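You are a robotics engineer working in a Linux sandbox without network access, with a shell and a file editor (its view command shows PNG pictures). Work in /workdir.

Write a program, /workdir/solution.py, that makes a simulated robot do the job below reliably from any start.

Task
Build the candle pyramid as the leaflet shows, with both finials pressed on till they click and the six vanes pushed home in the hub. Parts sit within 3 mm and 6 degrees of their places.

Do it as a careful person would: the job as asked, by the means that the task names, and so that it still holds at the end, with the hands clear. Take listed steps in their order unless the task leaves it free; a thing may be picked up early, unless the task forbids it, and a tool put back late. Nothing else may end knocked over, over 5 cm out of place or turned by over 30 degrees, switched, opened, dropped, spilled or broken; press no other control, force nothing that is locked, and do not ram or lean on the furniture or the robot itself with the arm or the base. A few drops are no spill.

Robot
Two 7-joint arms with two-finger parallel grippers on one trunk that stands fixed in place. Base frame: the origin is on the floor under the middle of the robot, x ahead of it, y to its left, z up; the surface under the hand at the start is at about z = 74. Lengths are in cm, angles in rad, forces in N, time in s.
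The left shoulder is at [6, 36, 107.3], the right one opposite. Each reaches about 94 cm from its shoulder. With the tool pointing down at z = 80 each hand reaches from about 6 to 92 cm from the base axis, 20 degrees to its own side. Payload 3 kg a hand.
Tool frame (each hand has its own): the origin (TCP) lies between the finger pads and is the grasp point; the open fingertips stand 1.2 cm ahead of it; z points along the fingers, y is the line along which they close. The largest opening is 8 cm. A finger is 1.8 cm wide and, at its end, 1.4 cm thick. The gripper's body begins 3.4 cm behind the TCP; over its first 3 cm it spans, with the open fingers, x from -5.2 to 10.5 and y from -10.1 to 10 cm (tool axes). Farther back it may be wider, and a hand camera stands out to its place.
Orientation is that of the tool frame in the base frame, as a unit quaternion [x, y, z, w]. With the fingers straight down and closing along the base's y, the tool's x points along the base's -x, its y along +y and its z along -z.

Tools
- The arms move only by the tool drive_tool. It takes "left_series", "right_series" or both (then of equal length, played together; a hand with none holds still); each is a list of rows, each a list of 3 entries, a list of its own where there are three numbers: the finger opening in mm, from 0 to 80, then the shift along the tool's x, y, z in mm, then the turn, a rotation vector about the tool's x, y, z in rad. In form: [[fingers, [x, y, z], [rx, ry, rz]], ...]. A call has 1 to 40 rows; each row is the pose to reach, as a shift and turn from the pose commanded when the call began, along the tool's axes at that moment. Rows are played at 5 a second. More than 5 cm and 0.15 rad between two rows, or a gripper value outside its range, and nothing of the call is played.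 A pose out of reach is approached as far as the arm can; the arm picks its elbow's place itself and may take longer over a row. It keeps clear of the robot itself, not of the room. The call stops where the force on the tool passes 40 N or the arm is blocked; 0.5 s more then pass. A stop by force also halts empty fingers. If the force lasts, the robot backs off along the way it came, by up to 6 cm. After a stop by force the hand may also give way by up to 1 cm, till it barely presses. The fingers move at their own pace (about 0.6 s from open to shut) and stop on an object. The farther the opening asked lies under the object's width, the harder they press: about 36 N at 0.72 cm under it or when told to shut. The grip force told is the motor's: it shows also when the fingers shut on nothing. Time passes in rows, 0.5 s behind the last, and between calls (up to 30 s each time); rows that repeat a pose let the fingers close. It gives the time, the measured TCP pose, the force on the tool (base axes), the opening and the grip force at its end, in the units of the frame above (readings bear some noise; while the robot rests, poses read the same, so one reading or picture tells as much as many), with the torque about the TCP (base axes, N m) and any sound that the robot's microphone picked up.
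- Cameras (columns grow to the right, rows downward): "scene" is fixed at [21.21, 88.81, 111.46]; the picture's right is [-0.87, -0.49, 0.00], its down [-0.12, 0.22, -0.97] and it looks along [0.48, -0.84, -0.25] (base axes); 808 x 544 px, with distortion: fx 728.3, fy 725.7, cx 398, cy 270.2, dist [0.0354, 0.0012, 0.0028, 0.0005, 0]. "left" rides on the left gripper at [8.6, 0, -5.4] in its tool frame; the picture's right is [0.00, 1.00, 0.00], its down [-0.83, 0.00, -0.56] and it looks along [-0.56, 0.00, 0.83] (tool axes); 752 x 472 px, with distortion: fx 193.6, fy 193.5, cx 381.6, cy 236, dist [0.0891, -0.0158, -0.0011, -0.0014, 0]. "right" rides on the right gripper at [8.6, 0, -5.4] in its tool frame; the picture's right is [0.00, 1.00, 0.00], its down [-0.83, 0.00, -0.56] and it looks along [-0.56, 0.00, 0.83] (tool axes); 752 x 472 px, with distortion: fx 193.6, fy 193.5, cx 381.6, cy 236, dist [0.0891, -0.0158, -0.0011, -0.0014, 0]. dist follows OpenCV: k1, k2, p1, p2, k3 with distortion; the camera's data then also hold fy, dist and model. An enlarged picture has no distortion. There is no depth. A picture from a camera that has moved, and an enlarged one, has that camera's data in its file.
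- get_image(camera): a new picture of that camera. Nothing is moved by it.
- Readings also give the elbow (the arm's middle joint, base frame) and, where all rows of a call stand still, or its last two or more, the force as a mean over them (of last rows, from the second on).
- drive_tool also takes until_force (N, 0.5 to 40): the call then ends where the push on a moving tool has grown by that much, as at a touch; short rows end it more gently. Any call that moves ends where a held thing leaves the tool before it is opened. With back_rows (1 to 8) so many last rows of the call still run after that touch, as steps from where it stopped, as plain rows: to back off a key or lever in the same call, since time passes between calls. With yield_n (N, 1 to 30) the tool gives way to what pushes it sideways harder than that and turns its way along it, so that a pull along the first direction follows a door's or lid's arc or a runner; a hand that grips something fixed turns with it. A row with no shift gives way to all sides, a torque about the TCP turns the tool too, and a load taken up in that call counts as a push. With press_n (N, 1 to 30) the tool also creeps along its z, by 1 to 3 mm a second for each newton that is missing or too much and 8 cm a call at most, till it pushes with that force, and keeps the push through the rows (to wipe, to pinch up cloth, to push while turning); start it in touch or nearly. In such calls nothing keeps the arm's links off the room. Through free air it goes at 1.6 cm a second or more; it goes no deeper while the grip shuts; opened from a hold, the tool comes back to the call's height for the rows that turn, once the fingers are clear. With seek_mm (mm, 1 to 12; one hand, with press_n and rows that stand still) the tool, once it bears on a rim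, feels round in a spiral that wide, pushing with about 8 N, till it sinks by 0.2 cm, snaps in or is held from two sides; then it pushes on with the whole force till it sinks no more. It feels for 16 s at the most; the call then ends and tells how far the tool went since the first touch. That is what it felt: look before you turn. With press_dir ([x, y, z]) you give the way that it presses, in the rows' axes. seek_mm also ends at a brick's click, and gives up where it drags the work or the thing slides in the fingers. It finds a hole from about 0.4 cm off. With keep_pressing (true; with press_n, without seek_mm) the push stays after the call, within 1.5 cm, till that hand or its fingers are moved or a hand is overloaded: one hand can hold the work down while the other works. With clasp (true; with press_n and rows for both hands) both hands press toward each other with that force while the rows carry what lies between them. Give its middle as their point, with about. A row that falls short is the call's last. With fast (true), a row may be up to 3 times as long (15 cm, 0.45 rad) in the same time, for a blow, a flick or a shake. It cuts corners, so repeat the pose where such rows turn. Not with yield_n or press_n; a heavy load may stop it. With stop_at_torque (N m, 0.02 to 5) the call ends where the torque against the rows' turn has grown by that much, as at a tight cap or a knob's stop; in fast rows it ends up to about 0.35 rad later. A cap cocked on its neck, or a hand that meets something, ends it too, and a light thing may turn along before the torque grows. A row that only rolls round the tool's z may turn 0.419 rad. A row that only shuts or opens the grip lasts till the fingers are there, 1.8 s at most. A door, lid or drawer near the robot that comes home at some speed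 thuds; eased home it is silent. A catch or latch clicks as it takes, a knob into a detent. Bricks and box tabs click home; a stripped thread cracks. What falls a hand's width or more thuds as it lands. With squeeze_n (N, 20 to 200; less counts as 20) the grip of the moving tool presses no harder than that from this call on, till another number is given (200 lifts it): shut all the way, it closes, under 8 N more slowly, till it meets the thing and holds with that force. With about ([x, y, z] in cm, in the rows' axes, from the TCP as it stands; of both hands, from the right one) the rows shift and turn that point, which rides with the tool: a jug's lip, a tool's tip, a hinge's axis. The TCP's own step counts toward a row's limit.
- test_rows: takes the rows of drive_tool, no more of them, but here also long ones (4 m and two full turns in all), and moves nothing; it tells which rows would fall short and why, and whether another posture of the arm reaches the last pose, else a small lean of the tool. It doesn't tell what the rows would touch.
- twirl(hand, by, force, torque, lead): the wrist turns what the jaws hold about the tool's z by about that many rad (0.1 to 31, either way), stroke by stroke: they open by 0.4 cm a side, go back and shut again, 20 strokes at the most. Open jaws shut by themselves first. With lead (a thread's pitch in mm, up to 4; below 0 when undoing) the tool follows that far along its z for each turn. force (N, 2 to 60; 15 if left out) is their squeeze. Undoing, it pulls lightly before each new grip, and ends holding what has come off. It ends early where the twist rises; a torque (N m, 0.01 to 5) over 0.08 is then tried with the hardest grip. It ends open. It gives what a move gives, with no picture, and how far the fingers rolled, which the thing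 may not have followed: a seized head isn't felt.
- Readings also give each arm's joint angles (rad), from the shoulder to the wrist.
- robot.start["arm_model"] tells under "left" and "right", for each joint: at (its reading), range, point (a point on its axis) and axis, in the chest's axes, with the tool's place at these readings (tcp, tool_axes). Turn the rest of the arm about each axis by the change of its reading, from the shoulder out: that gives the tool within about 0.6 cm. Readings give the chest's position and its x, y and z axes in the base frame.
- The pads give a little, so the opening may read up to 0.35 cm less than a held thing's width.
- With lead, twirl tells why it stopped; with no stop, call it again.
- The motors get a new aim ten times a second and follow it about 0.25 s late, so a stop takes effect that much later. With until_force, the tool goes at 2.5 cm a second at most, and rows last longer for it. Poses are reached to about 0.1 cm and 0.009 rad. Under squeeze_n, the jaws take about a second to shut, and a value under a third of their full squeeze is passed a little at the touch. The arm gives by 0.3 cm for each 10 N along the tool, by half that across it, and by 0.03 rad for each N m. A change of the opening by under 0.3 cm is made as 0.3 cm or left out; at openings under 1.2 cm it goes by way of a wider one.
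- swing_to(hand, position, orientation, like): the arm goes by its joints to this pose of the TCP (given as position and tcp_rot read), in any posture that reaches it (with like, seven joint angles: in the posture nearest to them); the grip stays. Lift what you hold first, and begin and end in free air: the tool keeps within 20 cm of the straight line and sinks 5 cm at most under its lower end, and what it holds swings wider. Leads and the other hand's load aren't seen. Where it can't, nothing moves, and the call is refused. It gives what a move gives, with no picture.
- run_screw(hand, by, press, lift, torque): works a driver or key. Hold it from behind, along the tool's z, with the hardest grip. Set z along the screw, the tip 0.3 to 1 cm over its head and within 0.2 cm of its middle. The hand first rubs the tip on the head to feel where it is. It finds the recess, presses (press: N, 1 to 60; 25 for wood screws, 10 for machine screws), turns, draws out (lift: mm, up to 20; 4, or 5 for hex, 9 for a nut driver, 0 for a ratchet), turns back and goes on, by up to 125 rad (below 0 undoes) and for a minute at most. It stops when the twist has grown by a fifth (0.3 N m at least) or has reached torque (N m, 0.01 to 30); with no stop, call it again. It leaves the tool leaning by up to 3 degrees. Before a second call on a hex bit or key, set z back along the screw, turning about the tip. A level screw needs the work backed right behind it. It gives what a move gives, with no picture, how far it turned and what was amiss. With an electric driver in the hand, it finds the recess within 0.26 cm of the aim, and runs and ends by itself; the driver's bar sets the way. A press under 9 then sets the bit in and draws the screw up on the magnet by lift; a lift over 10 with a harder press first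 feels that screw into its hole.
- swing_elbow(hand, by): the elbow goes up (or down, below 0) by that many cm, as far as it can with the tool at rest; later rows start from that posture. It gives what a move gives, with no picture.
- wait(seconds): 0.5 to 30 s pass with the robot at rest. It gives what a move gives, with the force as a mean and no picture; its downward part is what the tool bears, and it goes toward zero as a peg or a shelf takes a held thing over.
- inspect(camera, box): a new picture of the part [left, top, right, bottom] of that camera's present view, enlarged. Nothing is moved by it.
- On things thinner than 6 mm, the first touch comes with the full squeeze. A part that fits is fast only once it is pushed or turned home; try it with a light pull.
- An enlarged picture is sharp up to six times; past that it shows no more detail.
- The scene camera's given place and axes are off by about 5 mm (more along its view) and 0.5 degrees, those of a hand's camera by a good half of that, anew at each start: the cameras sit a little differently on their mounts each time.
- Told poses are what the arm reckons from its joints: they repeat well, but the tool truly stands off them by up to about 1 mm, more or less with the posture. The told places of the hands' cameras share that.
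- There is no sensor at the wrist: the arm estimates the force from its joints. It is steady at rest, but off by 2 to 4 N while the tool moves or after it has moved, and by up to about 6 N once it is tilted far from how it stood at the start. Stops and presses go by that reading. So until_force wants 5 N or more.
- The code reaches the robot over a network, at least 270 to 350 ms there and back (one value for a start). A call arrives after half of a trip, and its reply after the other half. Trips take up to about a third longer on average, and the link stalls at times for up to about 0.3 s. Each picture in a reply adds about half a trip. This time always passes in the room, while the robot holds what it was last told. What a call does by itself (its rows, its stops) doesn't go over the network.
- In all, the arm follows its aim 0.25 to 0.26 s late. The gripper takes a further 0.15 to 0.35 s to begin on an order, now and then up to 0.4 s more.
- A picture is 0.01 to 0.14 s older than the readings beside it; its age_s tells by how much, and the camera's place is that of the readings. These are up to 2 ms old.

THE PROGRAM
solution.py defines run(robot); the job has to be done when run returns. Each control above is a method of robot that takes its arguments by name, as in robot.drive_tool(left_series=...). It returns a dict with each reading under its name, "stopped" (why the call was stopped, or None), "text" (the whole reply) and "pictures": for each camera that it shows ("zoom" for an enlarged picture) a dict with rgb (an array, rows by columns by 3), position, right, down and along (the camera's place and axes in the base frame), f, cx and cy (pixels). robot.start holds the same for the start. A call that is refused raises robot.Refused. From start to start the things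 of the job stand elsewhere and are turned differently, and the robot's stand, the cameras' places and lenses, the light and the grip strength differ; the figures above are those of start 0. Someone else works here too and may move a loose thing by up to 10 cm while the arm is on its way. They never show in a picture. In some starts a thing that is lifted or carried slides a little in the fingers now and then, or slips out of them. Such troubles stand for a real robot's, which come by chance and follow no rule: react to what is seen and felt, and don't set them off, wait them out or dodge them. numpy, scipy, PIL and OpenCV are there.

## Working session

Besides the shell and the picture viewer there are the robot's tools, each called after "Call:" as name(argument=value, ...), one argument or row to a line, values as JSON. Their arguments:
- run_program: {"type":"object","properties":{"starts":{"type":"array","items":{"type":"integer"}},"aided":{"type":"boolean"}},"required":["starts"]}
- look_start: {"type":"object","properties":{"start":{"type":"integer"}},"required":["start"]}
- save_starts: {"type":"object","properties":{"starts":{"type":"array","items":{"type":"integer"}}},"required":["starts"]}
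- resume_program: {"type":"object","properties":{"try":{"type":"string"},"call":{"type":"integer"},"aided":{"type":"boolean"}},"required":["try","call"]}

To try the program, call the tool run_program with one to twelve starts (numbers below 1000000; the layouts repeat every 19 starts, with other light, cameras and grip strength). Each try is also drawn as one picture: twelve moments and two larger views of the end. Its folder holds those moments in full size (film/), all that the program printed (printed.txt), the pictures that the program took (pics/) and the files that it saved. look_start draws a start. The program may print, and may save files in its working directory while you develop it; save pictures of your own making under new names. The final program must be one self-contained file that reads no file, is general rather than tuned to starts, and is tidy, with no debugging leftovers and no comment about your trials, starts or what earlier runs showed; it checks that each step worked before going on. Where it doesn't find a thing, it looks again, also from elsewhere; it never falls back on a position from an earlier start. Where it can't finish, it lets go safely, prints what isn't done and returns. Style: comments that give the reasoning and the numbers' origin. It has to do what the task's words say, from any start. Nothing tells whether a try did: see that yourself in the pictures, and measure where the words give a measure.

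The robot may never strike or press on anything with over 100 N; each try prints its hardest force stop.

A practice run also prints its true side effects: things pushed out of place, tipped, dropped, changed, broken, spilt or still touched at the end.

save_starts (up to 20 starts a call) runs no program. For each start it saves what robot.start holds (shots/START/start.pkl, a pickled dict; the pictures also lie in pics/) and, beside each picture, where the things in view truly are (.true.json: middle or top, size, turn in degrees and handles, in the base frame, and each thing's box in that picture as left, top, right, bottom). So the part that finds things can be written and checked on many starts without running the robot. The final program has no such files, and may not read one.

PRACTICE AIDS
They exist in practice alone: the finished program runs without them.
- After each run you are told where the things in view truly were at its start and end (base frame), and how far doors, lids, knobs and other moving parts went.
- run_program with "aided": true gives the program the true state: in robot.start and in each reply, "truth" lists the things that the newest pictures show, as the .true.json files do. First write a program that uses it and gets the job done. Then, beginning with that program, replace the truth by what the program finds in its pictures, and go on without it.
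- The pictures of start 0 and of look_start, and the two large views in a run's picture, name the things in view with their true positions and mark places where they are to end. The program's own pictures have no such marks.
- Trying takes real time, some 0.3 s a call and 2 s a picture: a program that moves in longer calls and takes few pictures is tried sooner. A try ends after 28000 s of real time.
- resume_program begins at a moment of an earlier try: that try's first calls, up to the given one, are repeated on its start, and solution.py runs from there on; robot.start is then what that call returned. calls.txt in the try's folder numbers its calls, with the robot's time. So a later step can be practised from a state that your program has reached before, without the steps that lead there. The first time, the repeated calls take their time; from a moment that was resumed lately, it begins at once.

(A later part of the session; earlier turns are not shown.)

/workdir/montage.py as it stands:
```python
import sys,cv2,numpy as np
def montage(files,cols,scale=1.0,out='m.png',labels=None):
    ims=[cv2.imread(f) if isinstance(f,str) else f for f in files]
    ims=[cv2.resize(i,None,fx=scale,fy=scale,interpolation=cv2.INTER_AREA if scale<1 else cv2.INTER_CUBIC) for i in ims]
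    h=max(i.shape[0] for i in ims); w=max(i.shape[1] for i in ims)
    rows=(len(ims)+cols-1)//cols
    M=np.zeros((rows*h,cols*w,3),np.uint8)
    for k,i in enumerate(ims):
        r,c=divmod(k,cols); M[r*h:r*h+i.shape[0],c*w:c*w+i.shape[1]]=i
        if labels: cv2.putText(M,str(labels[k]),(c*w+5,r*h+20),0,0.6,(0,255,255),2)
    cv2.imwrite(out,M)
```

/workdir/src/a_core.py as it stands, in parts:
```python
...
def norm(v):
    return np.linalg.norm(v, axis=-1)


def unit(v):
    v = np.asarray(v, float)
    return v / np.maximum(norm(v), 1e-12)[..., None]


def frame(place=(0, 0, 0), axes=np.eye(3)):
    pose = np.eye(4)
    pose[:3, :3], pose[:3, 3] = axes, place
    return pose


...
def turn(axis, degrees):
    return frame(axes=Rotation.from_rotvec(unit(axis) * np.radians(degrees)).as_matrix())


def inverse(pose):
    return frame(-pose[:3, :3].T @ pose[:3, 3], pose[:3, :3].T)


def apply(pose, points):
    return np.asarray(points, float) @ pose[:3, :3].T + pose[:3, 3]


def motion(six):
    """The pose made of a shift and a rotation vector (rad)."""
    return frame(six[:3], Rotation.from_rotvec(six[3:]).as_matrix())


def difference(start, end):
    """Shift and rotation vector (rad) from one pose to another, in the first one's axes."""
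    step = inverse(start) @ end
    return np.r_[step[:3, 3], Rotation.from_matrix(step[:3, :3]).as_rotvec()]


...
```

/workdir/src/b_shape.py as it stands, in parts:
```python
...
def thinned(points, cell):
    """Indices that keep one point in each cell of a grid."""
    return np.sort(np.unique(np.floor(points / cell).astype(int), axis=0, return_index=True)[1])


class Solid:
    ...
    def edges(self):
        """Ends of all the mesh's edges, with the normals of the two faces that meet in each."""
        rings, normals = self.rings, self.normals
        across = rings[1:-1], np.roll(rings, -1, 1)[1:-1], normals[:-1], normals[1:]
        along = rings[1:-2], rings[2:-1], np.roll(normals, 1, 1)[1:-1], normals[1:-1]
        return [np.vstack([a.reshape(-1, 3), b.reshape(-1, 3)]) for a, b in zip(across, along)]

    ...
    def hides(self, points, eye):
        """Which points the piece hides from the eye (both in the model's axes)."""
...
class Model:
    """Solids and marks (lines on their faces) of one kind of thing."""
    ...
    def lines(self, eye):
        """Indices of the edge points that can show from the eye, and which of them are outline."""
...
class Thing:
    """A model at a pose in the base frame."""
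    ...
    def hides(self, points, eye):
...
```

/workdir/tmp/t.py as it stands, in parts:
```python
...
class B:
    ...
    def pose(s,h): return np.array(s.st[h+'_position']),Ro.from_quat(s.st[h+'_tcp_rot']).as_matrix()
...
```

```bash
cd /workdir && cat > tmp/ba2.py <<'EOF'
# dev: mounts from base multi-view, all of runs/007
import sys; sys.path.insert(0,'/workdir')
from dev import *
from scipy.optimize import least_squares
out={}
for s in (3,6,8,13,15,16):
    shots=load_run(f'runs/007_start{s}')
    tr=[t for t in shots[0]['truth'] if 'base' in t['name']][0]
    base=frame(tr['centre'][:2]+[74])@turn(Z,tr['yaw'])
    S={h:[x for x in shots if x['hand']==h][:16] for h in HANDS}
    S={h:[x for x in S[h] if x['pic']['f']>300] for h in HANDS}
    for mode in ('reading','told'):
        T=lambda x: x['tool'] if mode=='reading' else x['told']@inverse(NOM)
        x=np.zeros(15)
        def unpack(x): return frame((x[0],x[1],0))@base@turn(Z,np.degrees(x[2])),{'left':NOM@motion(x[3:9]),'right':NOM@motion(x[9:15])}
        for rng in (0.7,0.5,0.3,0.15,0.08,0.05,0.05):
            B,M=unpack(x); obs=[]
            for h in HANDS:
                for sh in S[h]:
                    v=View(sh['pic'],T(sh)@M[h]); v.blind=handmask(v,T(sh),8.0)
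                    m=v.match(Thing(BASE,B),rng,[])
                    k=norm(m[0][:,:2])<9  # rings only
                    obs.append((h,T(sh),v,[a[k] for a in m[:3]]))
            def res(x,per=False):
                B,M=unpack(x); r=[]
                for h,t,v,(P,n,uv) in obs:
                    q=apply(inverse(t@M[h])@B,P); r.append(((v.centre+v.f*q[:,:2]/q[:,2:]-uv)*n).sum(1)*q[:,2]/v.f)
                return r if per else np.concatenate(r+[x[3:]*np.tile([.02]*3+[1]*3,2)])
            x=least_squares(res,x,loss='cauchy',f_scale=max(rng/4,0.015)).x
        r=res(x,True)
        print(s,mode,'med mm',round(10*np.median(np.abs(np.concatenate(r))),3),x[:3].round(2),x[3:9].round(3),x[9:].round(3))
        out[s,mode]=unpack(x)
pickle.dump(out,open('tmp/ba2.pkl','wb'))
EOF
cat > src/d_view.py <<'EOF'


# ---------------------------------------------------------------- fitting models to pictures

class View:
    """An undistorted picture and the pose of the camera that took it."""

    def __init__(self, picture, pose):
        self.rgb, self.pose, self.eye = np.asarray(picture["rgb"]), pose, pose[:3, 3]
        self.f, self.centre = picture["f"], np.array([picture["cx"], picture["cy"]], float)
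        self.height, self.width = self.rgb.shape[:2]
        self.blind = np.zeros((self.height, self.width), bool)  # where the robot is in the way
        # The root evens out contrast between light and shade; the blur takes the grain away.
        self.tones = cv2.GaussianBlur(np.sqrt(self.rgb.astype(np.float32) / 255), (0, 0), 0.8)

    def project(self, points):
        local = (points - self.eye) @ self.pose[:3, :3]
        depth = np.maximum(local[..., 2], 1e-3)
        return self.centre + self.f * local[..., :2] / depth[..., None], depth

    def cells(self, pixels):
        """Row and column indices of pixels, and which of them are in plain view."""
        u, v = np.moveaxis(np.round(pixels).clip(-1, 1e4).astype(int), -1, 0)
        index = v.clip(0, self.height - 1), u.clip(0, self.width - 1)
        inside = (u > 1) & (u < self.width - 2) & (v > 1) & (v < self.height - 2)
        return index, inside & ~self.blind[index]

    def match(self, thing, reach, others):
        """Looks for the thing's edges, up to reach (cm) across where its pose puts them.

        Gives the model's points, the normals and the pixels found, and how clear each edge was.
        """
        model = thing.model
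        shown, outline = model.lines(apply(inverse(thing.pose), self.eye))
        points = apply(thing.pose, model.points[shown])
        pixels, depth = self.project(points)
        keep = np.flatnonzero(self.cells(pixels)[1])
        keep = keep[thinned(pixels[keep], 2.5)]
        keep = keep[::len(keep) // 700 + 1]
        # A mark may lie a little under its face, so it is tested from 0.3 cm above.
        raised = 0.3 * (model.left * model.mark[:, None])[shown[keep]] @ thing.pose[:3, :3].T
        clear = np.ones(len(keep), bool)
        for other in [thing] * bool(model.solids) + [o for o in others if o is not thing]:
            clear[clear] = ~other.hides((points[keep] + raised)[clear], self.eye)
        keep = keep[clear]
        shown, points, pixels, depth = shown[keep], points[keep], pixels[keep], depth[keep]
        if not len(keep):
            return np.zeros((0, 3)), np.zeros((0, 2)), np.zeros((0, 2)), np.zeros(0)
        along = self.project(points + 0.01 * model.tangents[shown] @ thing.pose[:3, :3].T)[0] - pixels
        along = unit(along)
        normals = along[:, ::-1] * (1, -1)
        span = max(reach * self.f / np.median(depth), 2.0)
        step = max(0.5, span / 40)
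        offsets = step * np.arange(-int(span / step) - 3, int(span / step) + 4)
        strip = 0
        for aside in (-1.2, 0, 1.2):  # a mean along the edge tells it from grain
            grid = ((pixels + aside * along)[:, None] + offsets[:, None] * normals[:, None])
            grid = grid.astype(np.float32)
            strip = strip + cv2.remap(self.tones, grid[..., 0], grid[..., 1], cv2.INTER_CUBIC,
                                      borderMode=cv2.BORDER_REPLICATE) / 3
        slope = norm(strip[:, 4:] - strip[:, :-4])
        before, peak, after = slope[:, :-2], slope[:, 1:-1], slope[:, 2:]
        offsets = offsets[3:-3]
        merit = peak * ((peak >= before) & (peak > after)) * np.exp(-(offsets / span) ** 2)
        rows, best = np.arange(len(keep)), merit.argmax(1)
        before, peak, after = before[rows, best], peak[rows, best], after[rows, best]
        between = 0.5 * (before - after) / np.minimum(before - 2 * peak + after, -1e-6)
        found = pixels + (offsets[best] + step * between.clip(-1, 1))[:, None] * normals
        # Grain makes slopes of about 0.01; an edge of 0.06 is beyond doubt.
        clarity = ((peak - 0.015) / 0.045).clip(0, 1) * (merit[rows, best] > 0)
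        return model.points[shown], normals, found, clarity * self.cells(found)[1]


def fit(thing, views, spread, reach, others=(), pivot=None):
    """Moves a thing till its edges lie on those of the views; gives the share of them that do.

    spread says how far the present pose may be off along and about (degrees) the axes of pivot,
    which by default are the base frame's, at the thing's origin.
    """
    pivot = frame(thing.pose[:3, 3]) if pivot is None else pivot
    local = inverse(pivot) @ thing.pose
    prior = 1 / np.r_[spread[:3], np.radians(spread[3:])] ** 2
    total, share = np.zeros(6), 0.0
    for span in np.r_[np.geomspace(reach, 0.06, 3 + int(5 * reach)), 0.06]:
        matches = [view.match(thing, span, others) for view in views]
        clarity = np.concatenate([m[3] for m in matches])
        if clarity.sum() < 12:
            return 0.0
        for _ in range(4):
            misses, slopes, grains = [], [], []
            for view, (points, normals, found, _) in zip(views, matches):
                points = apply(thing.pose, points)
                pixels, depth = view.project(points)
                misses.append(((found - pixels) * normals).sum(1) * depth / view.f)
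                across = np.c_[normals, -((pixels - view.centre) * normals).sum(1) / view.f]
                across = across @ view.pose[:3, :3].T @ pivot[:3, :3]
                slopes.append(np.c_[across, np.cross(apply(inverse(pivot), points) - total[:3], across)])
                grains.append(np.hypot(0.6 * depth / view.f, 0.015))  # of the picture and the model
            miss, slope, grain = np.concatenate(misses), np.vstack(slopes), np.concatenate(grains)
            scale = np.maximum(grain, span / 3)
            weight = clarity / (1 + (miss / scale) ** 2) ** 2 / scale ** 2
            weight *= min(1, 60 / clarity.sum())  # neighbours on an edge err alike
            normal = slope.T @ (weight[:, None] * slope) + np.diag(prior)
            change = np.linalg.solve(normal, slope.T @ (weight * miss) - prior * total)
            spun = Rotation.from_rotvec(change[3:]) * Rotation.from_rotvec(total[3:])
            total = np.r_[total[:3] + change[:3], spun.as_rotvec()]
            thing.pose = pivot @ motion(total) @ local
        share = np.mean((clarity > 0.2) & (abs(miss) < 1.7 * grain))
    return share
EOF
cat > dev.py <<'EOF'
import pickle, json, glob, os, time, sys
os.chdir('/workdir')
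for _f in sorted(glob.glob('/workdir/src/*.py')):
    exec(compile(open(_f).read(),_f,'exec'))
from montage import montage
np.set_printoptions(precision=3,suppress=True,linewidth=200)
def campose(p):
    u,_,vt=np.linalg.svd(np.c_[p['right'],p['down'],p['along']]); return frame(p['position'],u@vt)
NOM=frame((8.6,0,-5.4),np.c_[Y,unit([-.829,0,-.559]),unit([-.559,0,.829])])
def load_run(d):
    L=pickle.load(open(d+'/log.pkl','rb')); files=sorted(glob.glob(d+'/pics/*_zoom.png')); out=[]; st={}
    for n,k,r in L:
        st.update(r)
        if n=='inspect':
            f=files[len(out)]; p=dict(r['pictures']['zoom']); p['rgb']=cv2.imread(f)[...,::-1].copy(); h=k['camera']
            o=dict(file=f,pic=p,hand=h,told=campose(p),truth=st.get('truth'))
            for g in HANDS:
                if g+'_position' in st: o[g]=frame(st[g+'_position'],Rotation.from_quat(st[g+'_tcp_rot']).as_matrix()); o[g+'gap']=st[g+'_finger_gap']; o[g+'q']=np.array(st[g+'_joint angles'])
            if h in o: o['tool']=o[h]; o['gap']=o[h+'gap']
            out.append(o)
    return out
def handmask(v,tool,gap):
    m=np.zeros(v.blind.shape,np.uint8)
    for s in (1,-1):
        g=gap/2
        for pts in ([(x,s*y,z) for x in(-1,1) for y in (g-.05,g+1.55) for z in (-.6,1.3)],[(x,s*y,z) for x in(-1.15,1.15) for y,z in ((g+.8,-.5),(g+1.6,-.5),(g+2.8,-2.3),(g+2.8,-3.5),(g+.9,-3.5))],[(x,s*y,z) for x in(-1.95,1.95) for y in (0,10) for z in (-3.3,-6)]):
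            cv2.fillConvexPoly(m,cv2.convexHull(v.project(apply(tool,pts))[0].clip(-2e4,2e4).astype(np.int32)),1)
    return m>0
def overlay(v,things,others=(),k=1,crop=None,found=True,reach=0.1):
    im=cv2.resize(v.rgb[...,::-1],None,fx=k,fy=k,interpolation=cv2.INTER_CUBIC); allp=[]
    for t in things:
        P,n,uv,c=v.match(t,reach,others); px=v.project(apply(t.pose,P))[0]; allp.append(px)
        for pts,col in (((uv[c>.2],(0,0,255)),) if found else ())+((px,(0,255,0)),):
            q=np.round((pts+.5)*k-.5).astype(int); ok=(q>=0).all(1)&(q[:,0]<im.shape[1])&(q[:,1]<im.shape[0]); im[q[ok,1],q[ok,0]]=col
    if crop and len(np.vstack(allp)):
        a=np.vstack(allp)*k; lo=(a.min(0)-crop).clip(0).astype(int); hi=(a.max(0)+crop).astype(int); im=im[lo[1]:hi[1],lo[0]:hi[0]]
    return im
EOF
time python3 tmp/ba2.py
```

```text
3 reading med mm 0.263 [ 0.04  0.   -0.  ] [ 0.416  0.043  0.158 -0.003  0.001  0.003] [-0.103  0.179  0.033 -0.005  0.002  0.003]
3 told med mm 0.188 [-0.02 -0.01  0.  ] [ 0.471  0.054  0.123  0.001 -0.001  0.001] [-0.164  0.205  0.205  0.001  0.004  0.001]
6 reading med mm 0.222 [-0.02 -0.01 -0.  ] [ 0.041  0.046 -0.409  0.     0.003 -0.002] [ 0.288 -0.147 -0.222 -0.004  0.004 -0.002]
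6 told med mm 0.149 [-0.01  0.01 -0.  ] [ 0.077  0.038 -0.436  0.004  0.002 -0.001] [ 0.288 -0.089 -0.173  0.002  0.005 -0.001]
8 reading med mm 0.314 [-0.08  0.03 -0.01] [ 0.452  0.187  0.399 -0.003 -0.008  0.004] [ 0.142 -0.077 -0.112 -0.007 -0.001  0.001]
8 told med mm 0.276 [-0.04  0.06 -0.01] [ 0.598  0.538  0.571  0.01  -0.01  -0.002] [ 0.147 -0.106 -0.032 -0.003 -0.001  0.   ]
13 reading med mm 0.266 [ 0.07  0.06 -0.01] [-0.134 -0.075  0.14  -0.005 -0.004  0.003] [ 0.057  0.043  0.364 -0.001  0.001  0.003]
13 told med mm 0.268 [-0.05  0.07 -0.01] [-0.097 -0.055  0.117 -0.002 -0.005  0.001] [-0.142 -0.009  0.623  0.003  0.007 -0.   ]
15 reading med mm 0.333 [-0.05  0.05 -0.01] [ 0.217  0.219 -0.098 -0.002  0.003 -0.001] [-0.139  0.205 -0.139 -0.009 -0.001  0.003]
15 told med mm 0.252 [-0.11  0.02 -0.01] [ 0.162  0.279 -0.067  0.004  0.005 -0.001] [-0.294  0.075 -0.038 -0.006  0.003  0.003]
16 reading med mm 0.217 [-0.04  0.02 -0.01] [-0.226 -0.121  0.393 -0.003 -0.001  0.006] [-0.087  0.185 -0.017 -0.002  0.002  0.004]
16 told med mm 0.262 [-0.08  0.07 -0.01] [ 0.042 -0.079  0.594  0.002 -0.008  0.006] [-0.062  0.113  0.071  0.001  0.001  0.005]
real	0m33.295s
user	0m53.903s
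sys	0m0.445s
```

```bash
cd /workdir && cat > tmp/t1.py <<'EOF'
import sys; sys.path.insert(0,'/workdir')
from dev import *
for s in (3,6,8):
    shots=load_run(f'runs/007_start{s}')
    for i in (0,2,4,6,12,16,17,18,19,36,37,38,39):
        x=shots[i]; d=difference(x['tool']@NOM,x['told']); print(s,i,x['hand'],(d*[10,10,10,57,57,57]).round(2))
EOF
python3 tmp/t1.py
```

```text
3 0 left [-0.33 -0.49 -0.36 -0.07  0.03  0.09]
3 2 left [ 0.36 -0.64 -0.03 -0.17  0.02  0.1 ]
3 4 left [-0.47 -0.83 -0.2  -0.15  0.18 -0.02]
3 6 left [-0.7   0.07 -0.36 -0.08  0.   -0.03]
3 12 left [-0.62 -0.2  -0.03 -0.3  -0.06  0.12]
3 16 left [-0.46 -0.72 -0.37 -0.15 -0.03  0.11]
3 17 left [-0.46 -0.63 -0.31 -0.15 -0.04  0.12]
3 18 left [-0.43 -0.8  -0.42 -0.15  0.02  0.02]
3 19 left [-0.43 -0.8  -0.42 -0.15  0.02  0.02]
3 36 right [ 0.16  0.88 -0.58 -0.06  0.06  0.01]
3 37 right [ 0.16  0.88 -0.58 -0.06  0.07  0.  ]
3 38 right [ 0.23  0.56 -0.47 -0.18  0.01  0.09]
3 39 right [ 0.23  0.56 -0.47 -0.18  0.01  0.09]
6 0 left [ 0.46  0.18  0.44 -0.14  0.04  0.17]
6 2 left [-0.48  0.26 -0.   -0.27  0.06 -0.05]
6 4 left [ 0.26  0.03  0.14 -0.2  -0.04  0.08]
6 6 left [ 0.7   0.17 -0.13 -0.18  0.01 -0.  ]
6 12 left [ 0.31 -0.06  0.22 -0.17 -0.04 -0.02]
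6 16 left [ 0.16  0.54  0.28 -0.18 -0.03  0.24]
6 17 left [ 0.16  0.63  0.34 -0.17 -0.04  0.25]
6 18 left [ 0.19  0.38  0.17 -0.18  0.02  0.16]
6 19 left [ 0.19  0.46  0.22 -0.18  0.02  0.16]
6 36 right [-0.1  -0.38 -0.86 -0.25  0.    0.03]
6 37 right [-0.1  -0.3  -0.81 -0.25  0.02  0.01]
6 38 right [-0.13 -0.33 -0.94 -0.25 -0.04  0.11]
6 39 right [-0.13 -0.33 -0.94 -0.25 -0.04  0.11]
8 0 left [ 0.04 -0.56 -0.45 -0.17  0.03  0.09]
8 2 left [ 0.58 -0.32 -0.35 -0.19 -0.1   0.11]
8 4 left [-0.22 -0.57 -0.56 -0.14 -0.01  0.04]
8 6 left [-0.6  -0.19 -0.26 -0.22 -0.01  0.01]
8 12 left [-0.33 -0.16  0.04 -0.16 -0.08 -0.05]
8 16 left [-0.3  -0.48 -0.5  -0.16 -0.08  0.08]
8 17 left [-0.3  -0.46 -0.37 -0.15 -0.09  0.1 ]
8 18 left [-0.17 -0.62 -0.48 -0.15 -0.03  0.01]
8 19 left [-0.17 -0.62 -0.48 -0.15 -0.03  0.01]
8 36 right [ 0.21  0.51 -0.05 -0.22 -0.05  0.1 ]
8 37 right [ 0.21  0.59  0.   -0.22 -0.04  0.07]
8 38 right [ 0.31  0.45 -0.33 -0.22 -0.04  0.07]
8 39 right [ 0.31  0.45 -0.33 -0.22 -0.04  0.07]
```

```bash
cd /workdir && sed -i 's/unit(\[-.829,0,-.559\]),unit(\[-.559,0,.829\])/unit([-.8275,0,-.5615]),unit([-.5615,0,.8275])/' dev.py && cat > tmp/fing0.py <<'EOF'
import sys; sys.path.insert(0,'/workdir')
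from dev import *
M=pickle.load(open('tmp/ba2.pkl','rb'))[3,'told'][1]['left']
sh=load_run('runs/007_start3')
def bk(i,uv,x):
    v=View(sh[i]['pic'],M); d=v.pose[:3,:3]@np.r_[(np.array(uv)-v.centre)/v.f,1]; p=v.eye+d*(x-v.eye[0])/d[0]; return np.r_[p[0],abs(p[1])-sh[i]['gap']/2,p[2]]
for n,i,uv,x in [('pp tip',16,(355,43),.9),('pp back',16,(289,153),.9),('link in',16,(300,156),.9),('link in far',16,(350,238),-.9),('far',16,(418,235),-.9),('tip o',16,(316,42),.9),('tip i',16,(432,41),.9),('plate o',16,(246,155),.9),('link o1',16,(218,158),.9),('link o2',17,(650,315),.9),('link o3',17,(748,462),.9),('in far2',16,(212,383),-.9),('in near2',16,(90,325),.9),('g0 o1',19,(208,153),.9),('g0 o2',19,(68,312),.9),('g0 o3',19,(20,455),.9),('g0 pp',19,(279,42),.9),('g0 pp',19,(264,150),.9),('g0 in',19,(277,152),.9),('g0 infar',19,(287,232),-.9),('g0 infar',19,(220,345),-.9),('body',18,(376,405),1.85)]:
    print(n,bk(i,uv,x),sh[i]['gap'])
ims=[]
for s in (6,8,13,15,16):
    sh=load_run(f'runs/007_start{s}'); ims+=[sh[i]['file'] for i in (16,19,37,39)]
montage(ims,4,.5,'tmp/m.png')
EOF
python3 tmp/fing0.py
```

```text
pp tip [0.9   0.859 0.988] 7.99
pp back [ 0.9    0.883 -0.504] 7.99
link in [ 0.9    0.745 -0.54 ] 7.99
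link in far [-0.9    0.801 -0.488] 7.99
far [-0.9   -0.016 -0.452] 7.99
tip o [0.9   1.355 1.004] 7.99
tip i [ 0.9   -0.092  1.018] 7.99
plate o [ 0.9    1.337 -0.527] 7.99
link o1 [ 0.9    1.619 -0.562] 7.99
link o2 [ 0.9    2.654 -2.121] 7.99
link o3 [ 0.9    2.641 -3.181] 7.99
in far2 [-0.9    1.549 -1.997] 7.99
in near2 [ 0.9    1.775 -2.188] 7.99
g0 o1 [ 0.9    1.4   -0.545] 0.0
g0 o2 [ 0.9    2.394 -2.131] 0.0
g0 o3 [ 0.9    2.422 -3.178] 0.0
g0 pp [0.9   0.786 0.975] 0.0
g0 pp [ 0.9    0.789 -0.51 ] 0.0
g0 in [ 0.9    0.643 -0.534] 0.0
g0 infar [-0.9    0.664 -0.472] 0.0
g0 infar [-0.9    1.281 -1.704] 0.0
body [ 1.85  -1.539 -3.494] 3.99
```

View /workdir/tmp/m.png

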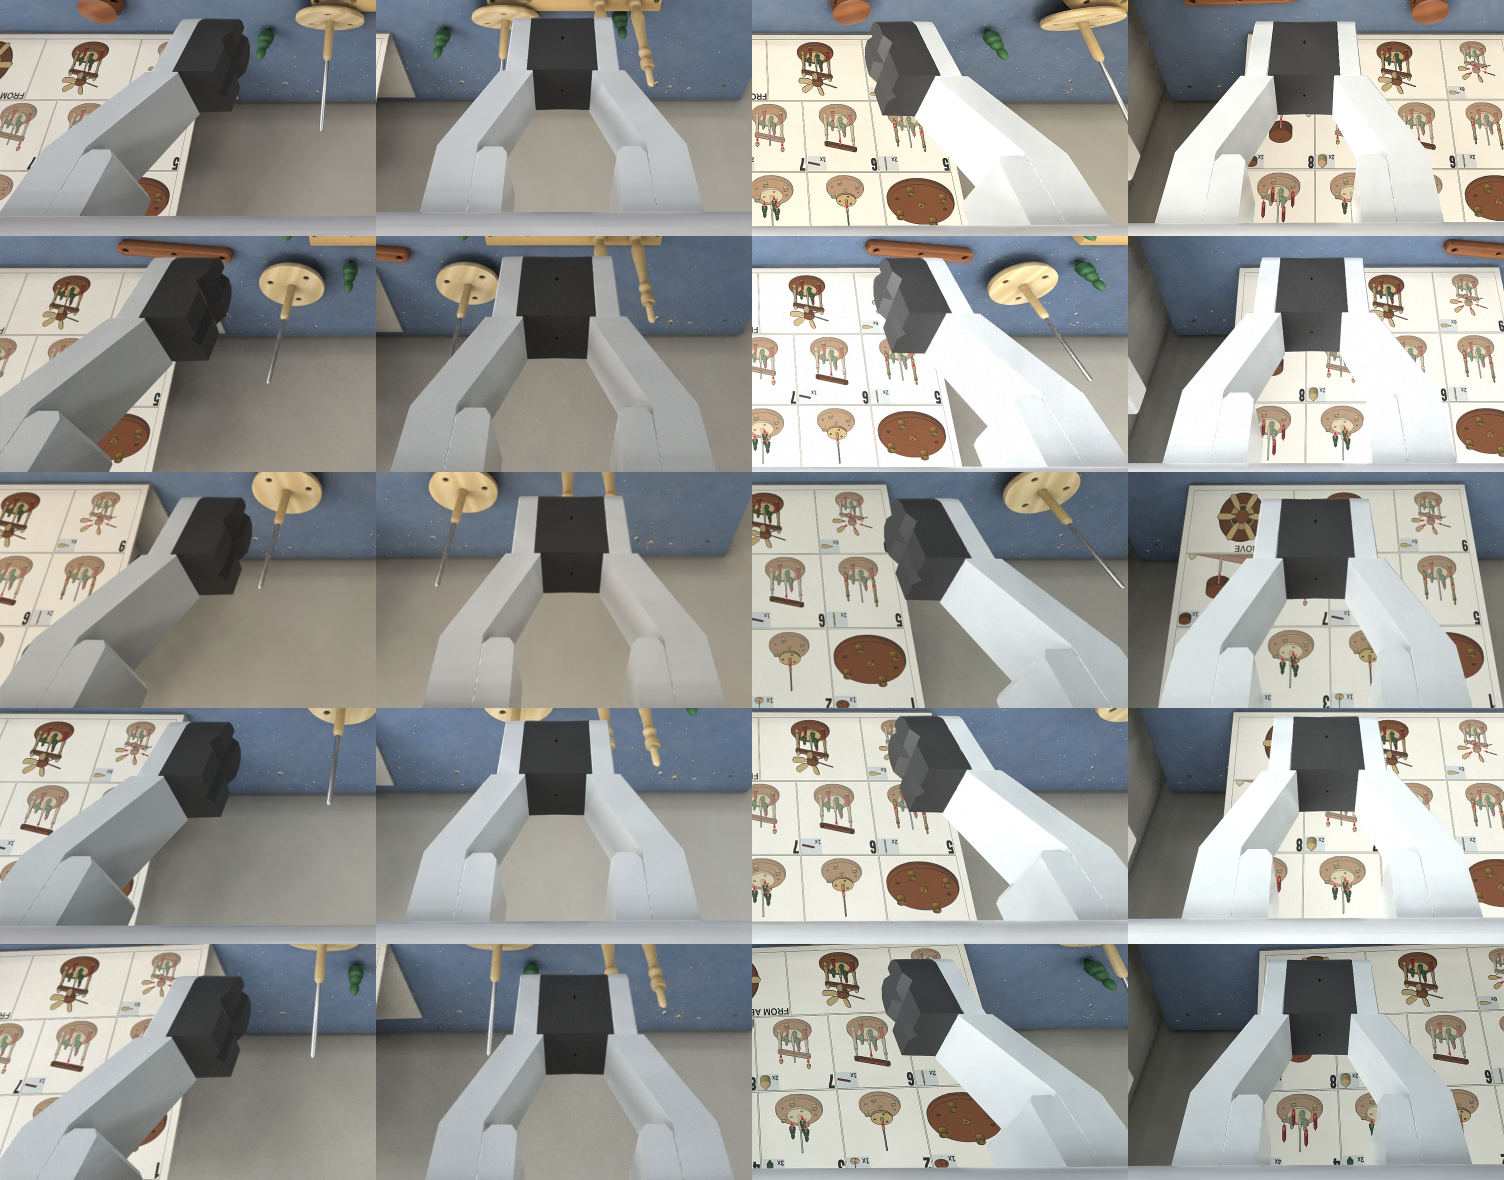

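```bash
cd /workdir && cat >> src/d_view.py <<'EOF'


def slide(thing, views, reach, step, others=(), pivot=None):
    """Tries a grid of shifts (reach along each axis of pivot) and keeps the one with most edges."""
    axes = np.eye(3) if pivot is None else pivot[:3, :3]
    grid = np.array(list(itertools.product(*(step * np.arange(-int(r / step), int(r / step) + 1)
                                             for r in reach)))) @ axes.T
    score = -1e-3 * norm(grid)
    for view in views:
        points, normals, _, _ = view.match(thing, 0.06, others)
        if not len(points):
            continue
        some = slice(None, None, len(points) // 120 + 1)
        pixels, depth = view.project(apply(thing.pose, points[some]) + grid[:, None])
        blur = max(0.5 * step * view.f / np.median(depth), 0.7)
        soft = cv2.GaussianBlur(view.tones, (0, 0), blur)
        ahead, seen = view.cells(pixels + 1.5 * blur * normals[some])
        behind, seen_too = view.cells(pixels - 1.5 * blur * normals[some])
        score = score + (norm(soft[ahead] - soft[behind]).clip(0, 0.15) * (seen & seen_too)).mean(1)
    thing.pose = frame(grid[score.argmax()]) @ thing.pose
EOF
cat > tmp/fing1.py <<'EOF'
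import sys; sys.path.insert(0,'/workdir')
from dev import *
from scipy.optimize import least_squares
names='xf yp zt zb yi xb zfar yo yl1 yl2 zl2 yl3 xl yi2 xl2 zbody ypt'.split()
p0=dict(xf=.9,yp=.85,zt=1.02,zb=-.52,yi=.72,xb=-.9,zfar=-.47,yo=1.33,yl1=1.55,yl2=2.55,zl2=-2.13,yl3=2.55,xl=.9,yi2=1.45,xl2=-.9,zbody=-3.45,ypt=.85)
def lines(p,gap):
    g=gap/2; L=[]
    for s in (1,-1):
        f=lambda a,b:L.append(np.array([[a[0],s*(g+a[1]),a[2]],[b[0],s*(g+b[1]),b[2]]]))
        f((p['xf'],p['ypt'],.85),(p['xf'],p['yp'],-.4))
        f((p['xf'],p['yo'],.8),(p['xf'],p['yo'],-.35))
        f((p['xf'],.15,p['zt']),(p['xf'],1.1,p['zt']))
        f((.7,p['yi'],p['zb']),(-.75,p['yi'],p['zb']))
        f((-p['xf'],.1,p['zb']),(-p['xf'],.6,p['zb']))
        f((p['xl'],p['yl1'],-.7),(p['xl'],p['yl2'],-2.0))
        f((p['xl'],p['yl3'],-2.3),(p['xl'],p['yl3'],-3.0))
        f((p['xl2'],p['zfar'],-.65),(p['xl2'],p['yi2'],-1.7))
    L.append(np.array([[p['xb'],-5,p['zbody']],[p['xb'],5,p['zbody']]]))
    return L
p0.update(yl1=1.6,yl2=2.45,zfar=.8,yi2=1.35,xb=1.85)
def model(p,gap): return Model('f','w',[],[(l,unit([1,0,-.6])) for l in lines(p,gap)],spacing=.04)
cams=[]
for s in (3,6,8,13,15,16):
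    sh=load_run(f'runs/007_start{s}')
    for h,o in (('left',16),('right',36)):
        c=dict(s=s,h=h,sh=sh[o:o+4]); cams.append(c)
        vs=[View(x['pic'],NOM) for x in c['sh']]
        t=Thing(model(p0,8),np.eye(4)); slide(t,vs[:2],(.9,.7,.9),.1); a=t.pose[:3,3].copy(); q=fit(t,vs[:2],(.5,.5,.5,.5,.5,.5),.2)
        c['M']=inverse(t.pose)@NOM; print(s,h,a,round(q,2),difference(NOM,c['M']))
free=[n for n in names if n not in('zl2',)]
x=np.r_[[p0[n] for n in free],np.concatenate([difference(NOM,c['M']) for c in cams])]; nf=len(free)
for rng in (.2,.12,.08,.05,.04):
    p=dict(p0,**dict(zip(free,x))); obs=[]
    for i,c in enumerate(cams):
        for sh in c['sh'][:4]:
            v=View(sh['pic'],NOM@motion(x[nf+6*i:nf+6*i+6])); L=np.array(lines(p,sh['gap'])); m=model(p,sh['gap'])
            P,n,uv,cl=v.match(Thing(m,np.eye(4)),rng,[]); k=cl>.5; P,n,uv=P[k][::2],n[k][::2],uv[k][::2]
            d=L[:,1]-L[:,0]; u=(((P[:,None]-L[:,0])*d).sum(2)/(d*d).sum(1)).clip(0,1); li=norm(L[:,0]+u[...,None]*d-P[:,None]).argmin(1); u=u[np.arange(len(P)),li]
            obs.append((i,v,sh['gap'],li,u,n,uv))
    def res(x,per=False):
        p=dict(p0,**dict(zip(free,x))); r=[]; Ms=[inverse(NOM@motion(x[nf+6*i:nf+6*i+6])) for i in range(12)]; LL={}
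        for i,v,gap,li,u,n,uv in obs:
            if gap not in LL: LL[gap]=np.array(lines(p,gap))
            L=LL[gap]; q=apply(Ms[i],L[li,0]+u[:,None]*(L[li,1]-L[li,0])); r.append(((v.centre+v.f*q[:,:2]/q[:,2:]-uv)*n).sum(1)*q[:,2]/v.f)
        if per: return r
        return np.concatenate(r+[(x[nf:].reshape(-1,6)*[.03,.03,.03,2,2,2]).ravel()])
    x=least_squares(res,x,loss='cauchy',f_scale=max(rng/6,.007),x_scale='jac',max_nfev=15).x
    print(rng,np.median(np.abs(res(x))))
p=dict(p0,**dict(zip(free,x))); print({k:round(float(v),3) for k,v in p.items()})
r=res(x,True)
for j in range(4): print(j,np.array([np.median(np.concatenate([np.abs(a[o[3]==l]) for a,o in zip(r[j::4],obs[j::4])]+[[0]]))*10 for l in range(17)]).round(2))
D=x[nf:].reshape(-1,6); B=pickle.load(open('tmp/ba2.pkl','rb'))
for c,d in zip(cams,D): print(c['s'],c['h'],d,difference(NOM,B[c['s'],'told'][1][c['h']]))
print(D.mean(0))
pickle.dump((p,{(c['s'],c['h']):NOM@motion(d) for c,d in zip(cams,D)}),open('tmp/fing1.pkl','wb'))
montage([overlay(obs[j][1],[Thing(model(p,obs[j][2]),np.eye(4))],reach=.05) for j in (0,1,2,3)],2,1,'tmp/m.png')
EOF
time python3 tmp/fing1.py
```

```text
3 left [ 0.2 -0.4 -0.1] 0.9 [ 0.433  0.079  0.266  0.001 -0.     0.001]
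3 right [0.2 0.1 0. ] 0.95 [-0.078  0.232  0.21   0.002  0.002  0.002]
6 left [-0.1  0.   0.1] 0.93 [ 0.078  0.028 -0.188  0.003 -0.001  0.002]
6 right [ 0.  -0.3  0. ] 0.95 [ 0.258 -0.042 -0.082  0.004  0.005 -0.   ]
8 left [ 0.6 -0.2 -0.5] 0.92 [ 0.202  0.22   0.786  0.002 -0.001  0.002]
8 right [-0.1 -0.1  0. ] 0.95 [ 0.129 -0.047  0.03   0.    -0.001  0.001]
13 left [ 0.1  0.2 -0.2] 0.89 [-0.126 -0.055  0.285 -0.001 -0.003  0.001]
13 right [ 0.4  0.  -0.5] 0.93 [-0.011  0.025  0.595  0.003  0.005  0.001]
15 left [ 0.2 -0.2  0. ] 0.93 [0.211 0.235 0.099 0.003 0.001 0.003]
15 right [0.5 0.3 0. ] 0.94 [-0.232  0.325  0.204 -0.001  0.001  0.004]
16 left [ 0.2  0.3 -0.5] 0.92 [-0.186 -0.1    0.561  0.001 -0.002  0.005]
16 right [0.1 0.1 0. ] 0.93 [-0.066  0.181  0.164  0.003  0.001  0.004]
0.2 0.008688039749770483
0.12 0.004156341000904246
0.08 0.003315663337720207
0.05 0.0033016107020243566
0.04 0.0031318244779370585
{'xf': 0.965, 'yp': -14606409.206, 'zt': 0.475, 'zb': -0.791, 'yi': 0.672, 'xb': 1.881, 'zfar': -2366926.416, 'yo': -897339.223, 'yl1': -13669183.684, 'yl2': -216628.439, 'zl2': -2.13, 'yl3': 3319074.324, 'xl': -3898182.384, 'yi2': 5249180.412, 'xl2': -1514814.291, 'zbody': -3.747, 'ypt': -5041306.197}
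0 [0.   0.   0.   0.   0.   0.   0.   0.   0.   0.   0.06 0.02 0.05 0.   0.   0.   0.01]
1 [0.   0.   0.06 0.02 0.03 0.   0.   0.   0.   0.   0.   0.   0.   0.   0.   0.   0.03]
2 [0.   0.   0.06 0.46 0.05 0.   0.   0.   0.   0.   0.04 0.52 0.05 0.   0.   0.   0.03]
3 [0.   0.   0.05 0.02 0.04 0.   0.   0.   0.   0.   0.05 0.02 0.04 0.   0.   0.   0.02]
3 left [0.42  0.449 0.261 0.    0.    0.001] [ 0.471  0.054  0.123  0.004 -0.001  0.001]
3 right [-0.085  0.548  0.22  -0.003  0.003  0.002] [-0.164  0.205  0.205  0.004  0.004  0.001]
6 left [ 0.046  0.337 -0.173 -0.003  0.001  0.   ] [ 0.077  0.04  -0.435  0.007  0.002 -0.001]
6 right [ 0.239  0.277 -0.053 -0.004  0.006 -0.001] [ 0.288 -0.088 -0.174  0.005  0.005 -0.001]
8 left [0.163 0.624 0.744 0.006 0.002 0.   ] [ 0.598  0.537  0.572  0.013 -0.01  -0.002]
8 right [ 0.13   0.273  0.05  -0.007 -0.001  0.001] [ 0.147 -0.106 -0.032 -0.    -0.001  0.   ]
13 left [-0.115  0.343  0.274  0.    -0.004  0.001] [-0.097 -0.055  0.116  0.001 -0.005  0.001]
13 right [0.001 0.478 0.558 0.01  0.004 0.001] [-0.142 -0.011  0.623  0.006  0.007  0.   ]
15 left [ 0.196  0.533  0.102 -0.004  0.002  0.003] [ 0.162  0.279 -0.066  0.007  0.005 -0.001]
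15 right [-0.231  0.614  0.205 -0.009  0.001  0.003] [-0.294  0.075 -0.038 -0.003  0.003  0.003]
16 left [-0.187  0.37   0.526  0.009 -0.002  0.004] [ 0.042 -0.081  0.593  0.004 -0.008  0.006]
16 right [-0.069  0.506  0.174 -0.002  0.001  0.003] [-0.062  0.113  0.072  0.004  0.001  0.005]
[ 0.042  0.446  0.241 -0.001  0.001  0.002]Traceback (most recent call last):
  File "/workdir/tmp/fing1.py", line 56, in <module>
    montage([overlay(obs[j][1],[Thing(model(p,obs[j][2]),np.eye(4))],reach=.05) for j in (0,1,2,3)],2,1,'tmp/m.png')
                                      ~~~~~^^^^^^^^^^^^^
  File "/workdir/tmp/fing1.py", line 21, in model
    def model(p,gap): return Model('f','w',[],[(l,unit([1,0,-.6])) for l in lines(p,gap)],spacing=.04)
                             ~~~~~^^^^^^^^^^^^^^^^^^^^^^^^^^^^^^^^^^^^^^^^^^^^^^^^^^^^^^^^^^^^^^^^^^^^
  File "/workdir/src/b_shape.py", line 97, in __init__
    edge = np.repeat(np.arange(len(start)), counts)
    return _wrapfunc(a, 'repeat', repeats, axis=axis)
    return bound(*args, **kwds)
numpy._core._exceptions._ArrayMemoryError: Unable to allocate 11.4 GiB for an array with shape (1531688750,) and data type int64

real	2m29.273s
user	2m19.907s
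sys	0m27.556s
```

View /workdir/tmp/m.png

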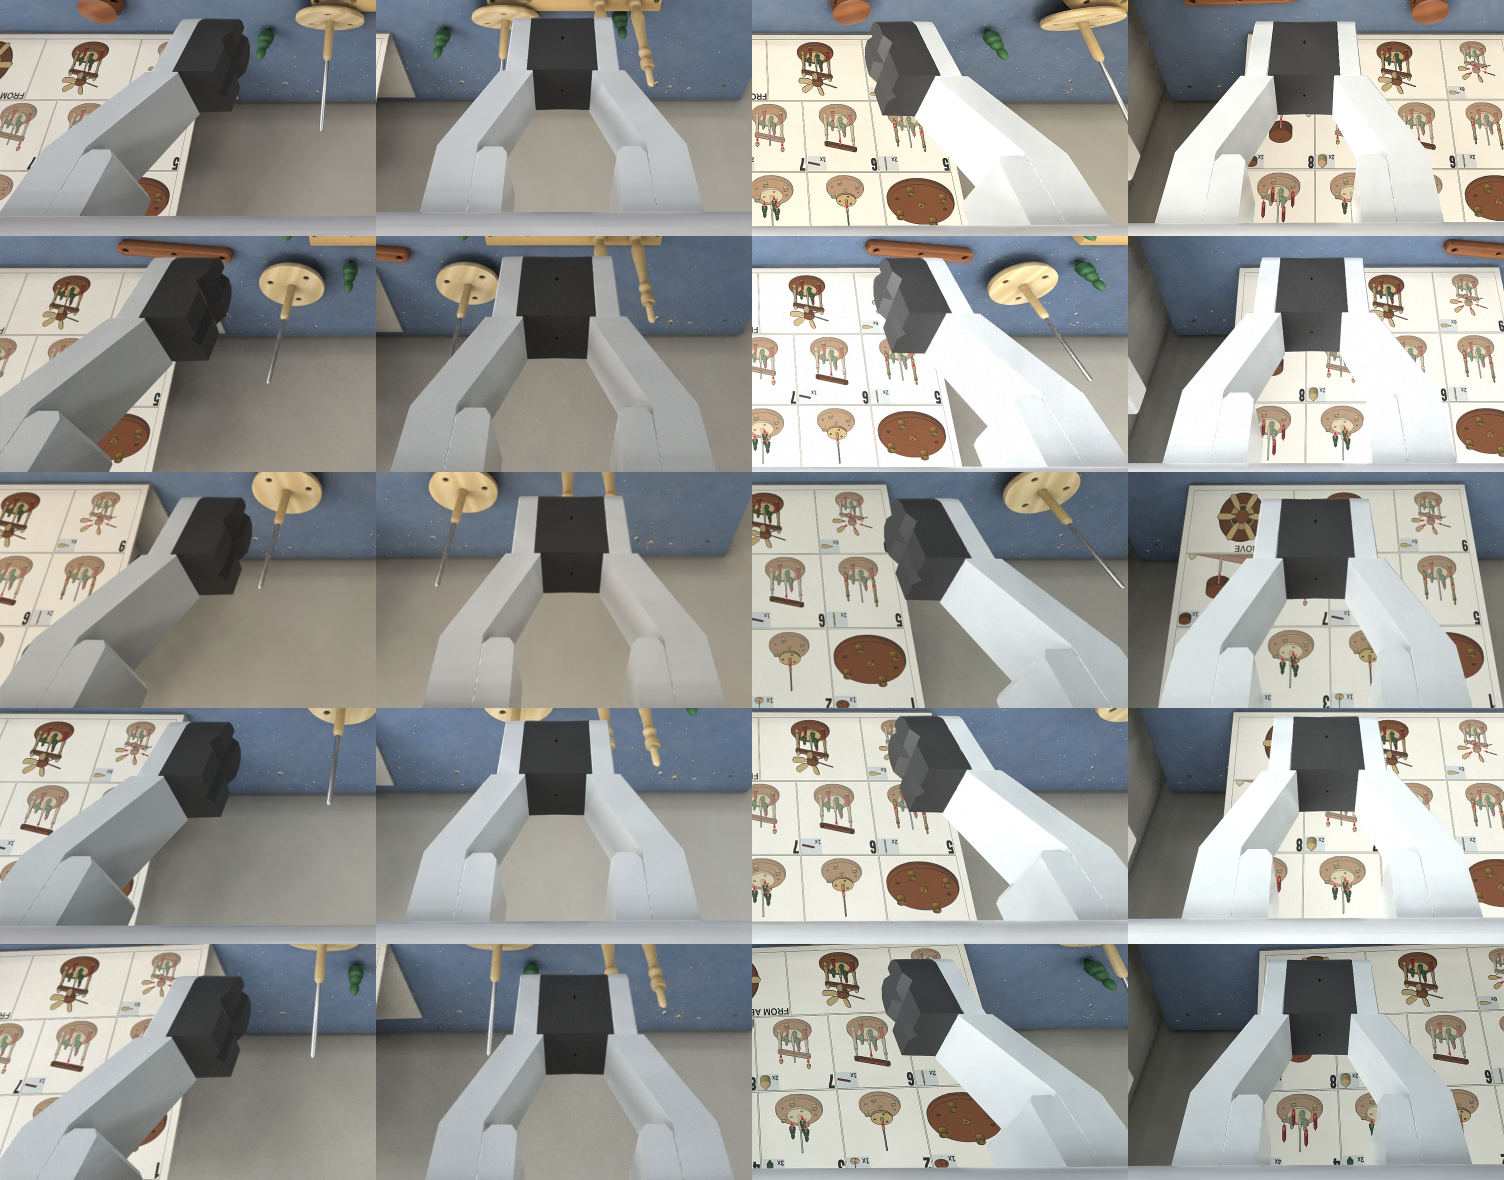

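```bash
cd /workdir && cat >> dev.py <<'EOF'
def irls(blocks,x,x0,sig,scale,iters=4,grain=None):
    """blocks: list of (fn(x)->res, indices it depends on)"""
    x=x.copy(); sig=np.asarray(sig,float)
    for _ in range(iters):
        H=np.diag(1/sig**2); g=(x-x0)/sig**2
        for fn,idx in blocks:
            r=fn(x)
            if not len(r): continue
            J=np.zeros((len(r),len(idx)))
            for k,i in enumerate(idx):
                y=x.copy(); y[i]+=1e-5; J[:,k]=(fn(y)-r)/1e-5
            w=1/(1+(r/scale)**2)**2/scale**2*min(1,60/len(r))
            H[np.ix_(idx,idx)]+=J.T@(w[:,None]*J); g[idx]+=J.T@(w*r)
        x-=np.linalg.solve(H,g)
    return x,np.sqrt(np.diag(np.linalg.inv(H)))
EOF
python3 - <<'EOF'
s=open('/workdir/tmp/fing1.py').read()
a=s.index("    def res(x,per=False):"); b=s.index("p=dict(p0,**dict(zip(free,x))); print(")
s=s[:a]+'''    def mk(o):
        i,v,gap,li,u,n,uv=o
        def fn(x):
            L=np.array(lines(dict(p0,**dict(zip(free,x))),gap)); q=apply(inverse(NOM@motion(x[nf+6*i:nf+6*i+6])),L[li,0]+u[:,None]*(L[li,1]-L[li,0]))
            return ((v.centre+v.f*q[:,:2]/q[:,2:]-uv)*n).sum(1)*9/v.f
        return fn,list(range(nf))+list(range(nf+6*i,nf+6*i+6))
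    bl=[mk(o) for o in obs]
    x,sd=irls(bl,x,np.r_[[p0[n] for n in free],np.zeros(72)],np.r_[[.2]*nf,np.tile([.2,.2,.3,.004,.004,.004],12)],max(rng/5,.008))
    res=lambda x,per=False:[f(x) for f,_ in bl] if per else np.concatenate([f(x) for f,_ in bl])
    print(rng,np.median(np.abs(res(x))))
print(sd[:nf+6])
'''+s[b:]
open('/workdir/tmp/fing1.py','w').write(s)
EOF
export OMP_NUM_THREADS=1; time python3 tmp/fing1.py | tail -n +13
```

```text
0.2 0.006874457328431073
0.12 0.0056538335293245595
0.08 0.0051359410964696515
0.05 0.004304021916462514
0.04 0.0037077860968831935
[0.002 0.001 0.058 0.058 0.001 0.03  0.031 0.001 0.04  0.04  0.003 0.005 0.03  0.004 0.059 0.001 0.008 0.033 0.048 0.001 0.001 0.   ]
{'xf': 0.812, 'yp': 0.809, 'zt': 0.939, 'zb': -0.581, 'yi': 0.67, 'xb': 1.416, 'zfar': 0.741, 'yo': 1.29, 'yl1': 1.611, 'yl2': 2.493, 'zl2': -2.13, 'yl3': 2.549, 'xl': 0.726, 'yi2': 1.286, 'xl2': -0.968, 'zbody': -3.368, 'ypt': 0.811}
0 [0.   0.   0.   0.   0.   0.   0.   0.   0.03 0.03 0.04 0.01 0.04 0.01 0.01 0.02 0.01]
1 [0.05 0.03 0.06 0.02 0.03 0.02 0.05 0.02 0.   0.   0.   0.   0.   0.   0.   0.   0.03]
2 [0.37 0.32 0.06 0.44 0.05 0.07 0.08 0.4  0.07 0.4  0.05 0.07 0.05 0.14 0.07 0.42 0.04]
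3 [0.03 0.06 0.06 0.02 0.03 0.15 0.15 0.06 0.02 0.03 0.05 0.01 0.03 0.17 0.1  0.06 0.04]
3 left [ 0.423  0.198  0.351 -0.    -0.     0.001] [ 0.471  0.054  0.123  0.004 -0.001  0.001]
3 right [-0.072  0.349  0.299  0.001  0.002  0.002] [-0.164  0.205  0.205  0.004  0.004  0.001]
6 left [ 0.052  0.16  -0.113  0.004  0.001  0.001] [ 0.077  0.04  -0.435  0.007  0.002 -0.001]
6 right [ 0.261  0.05   0.011 -0.001  0.004  0.   ] [ 0.288 -0.088 -0.174  0.005  0.005 -0.001]
8 left [ 0.16   0.311  0.863 -0.002  0.002  0.   ] [ 0.598  0.537  0.572  0.013 -0.01  -0.002]
8 right [ 0.141  0.037  0.125 -0.005 -0.002  0.001] [ 0.147 -0.106 -0.032 -0.    -0.001  0.   ]
13 left [-0.112  0.058  0.374 -0.004 -0.004  0.001] [-0.097 -0.055  0.116  0.001 -0.005  0.001]
13 right [0.001 0.15  0.671 0.002 0.004 0.001] [-0.142 -0.011  0.623  0.006  0.007  0.   ]
15 left [0.192 0.363 0.177 0.003 0.002 0.002] [ 0.162  0.279 -0.066  0.007  0.005 -0.001]
15 right [-0.215  0.447  0.284 -0.002 -0.001  0.004] [-0.294  0.075 -0.038 -0.003  0.003  0.003]
16 left [-0.19   0.025  0.645 -0.001 -0.002  0.004] [ 0.042 -0.081  0.593  0.004 -0.008  0.006]
16 right [-0.055  0.296  0.253  0.002  0.     0.004] [-0.062  0.113  0.072  0.004  0.001  0.005]
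[ 0.049  0.204  0.328 -0.     0.001  0.002]
real	0m9.774s
user	0m9.069s
sys	0m0.633s
```

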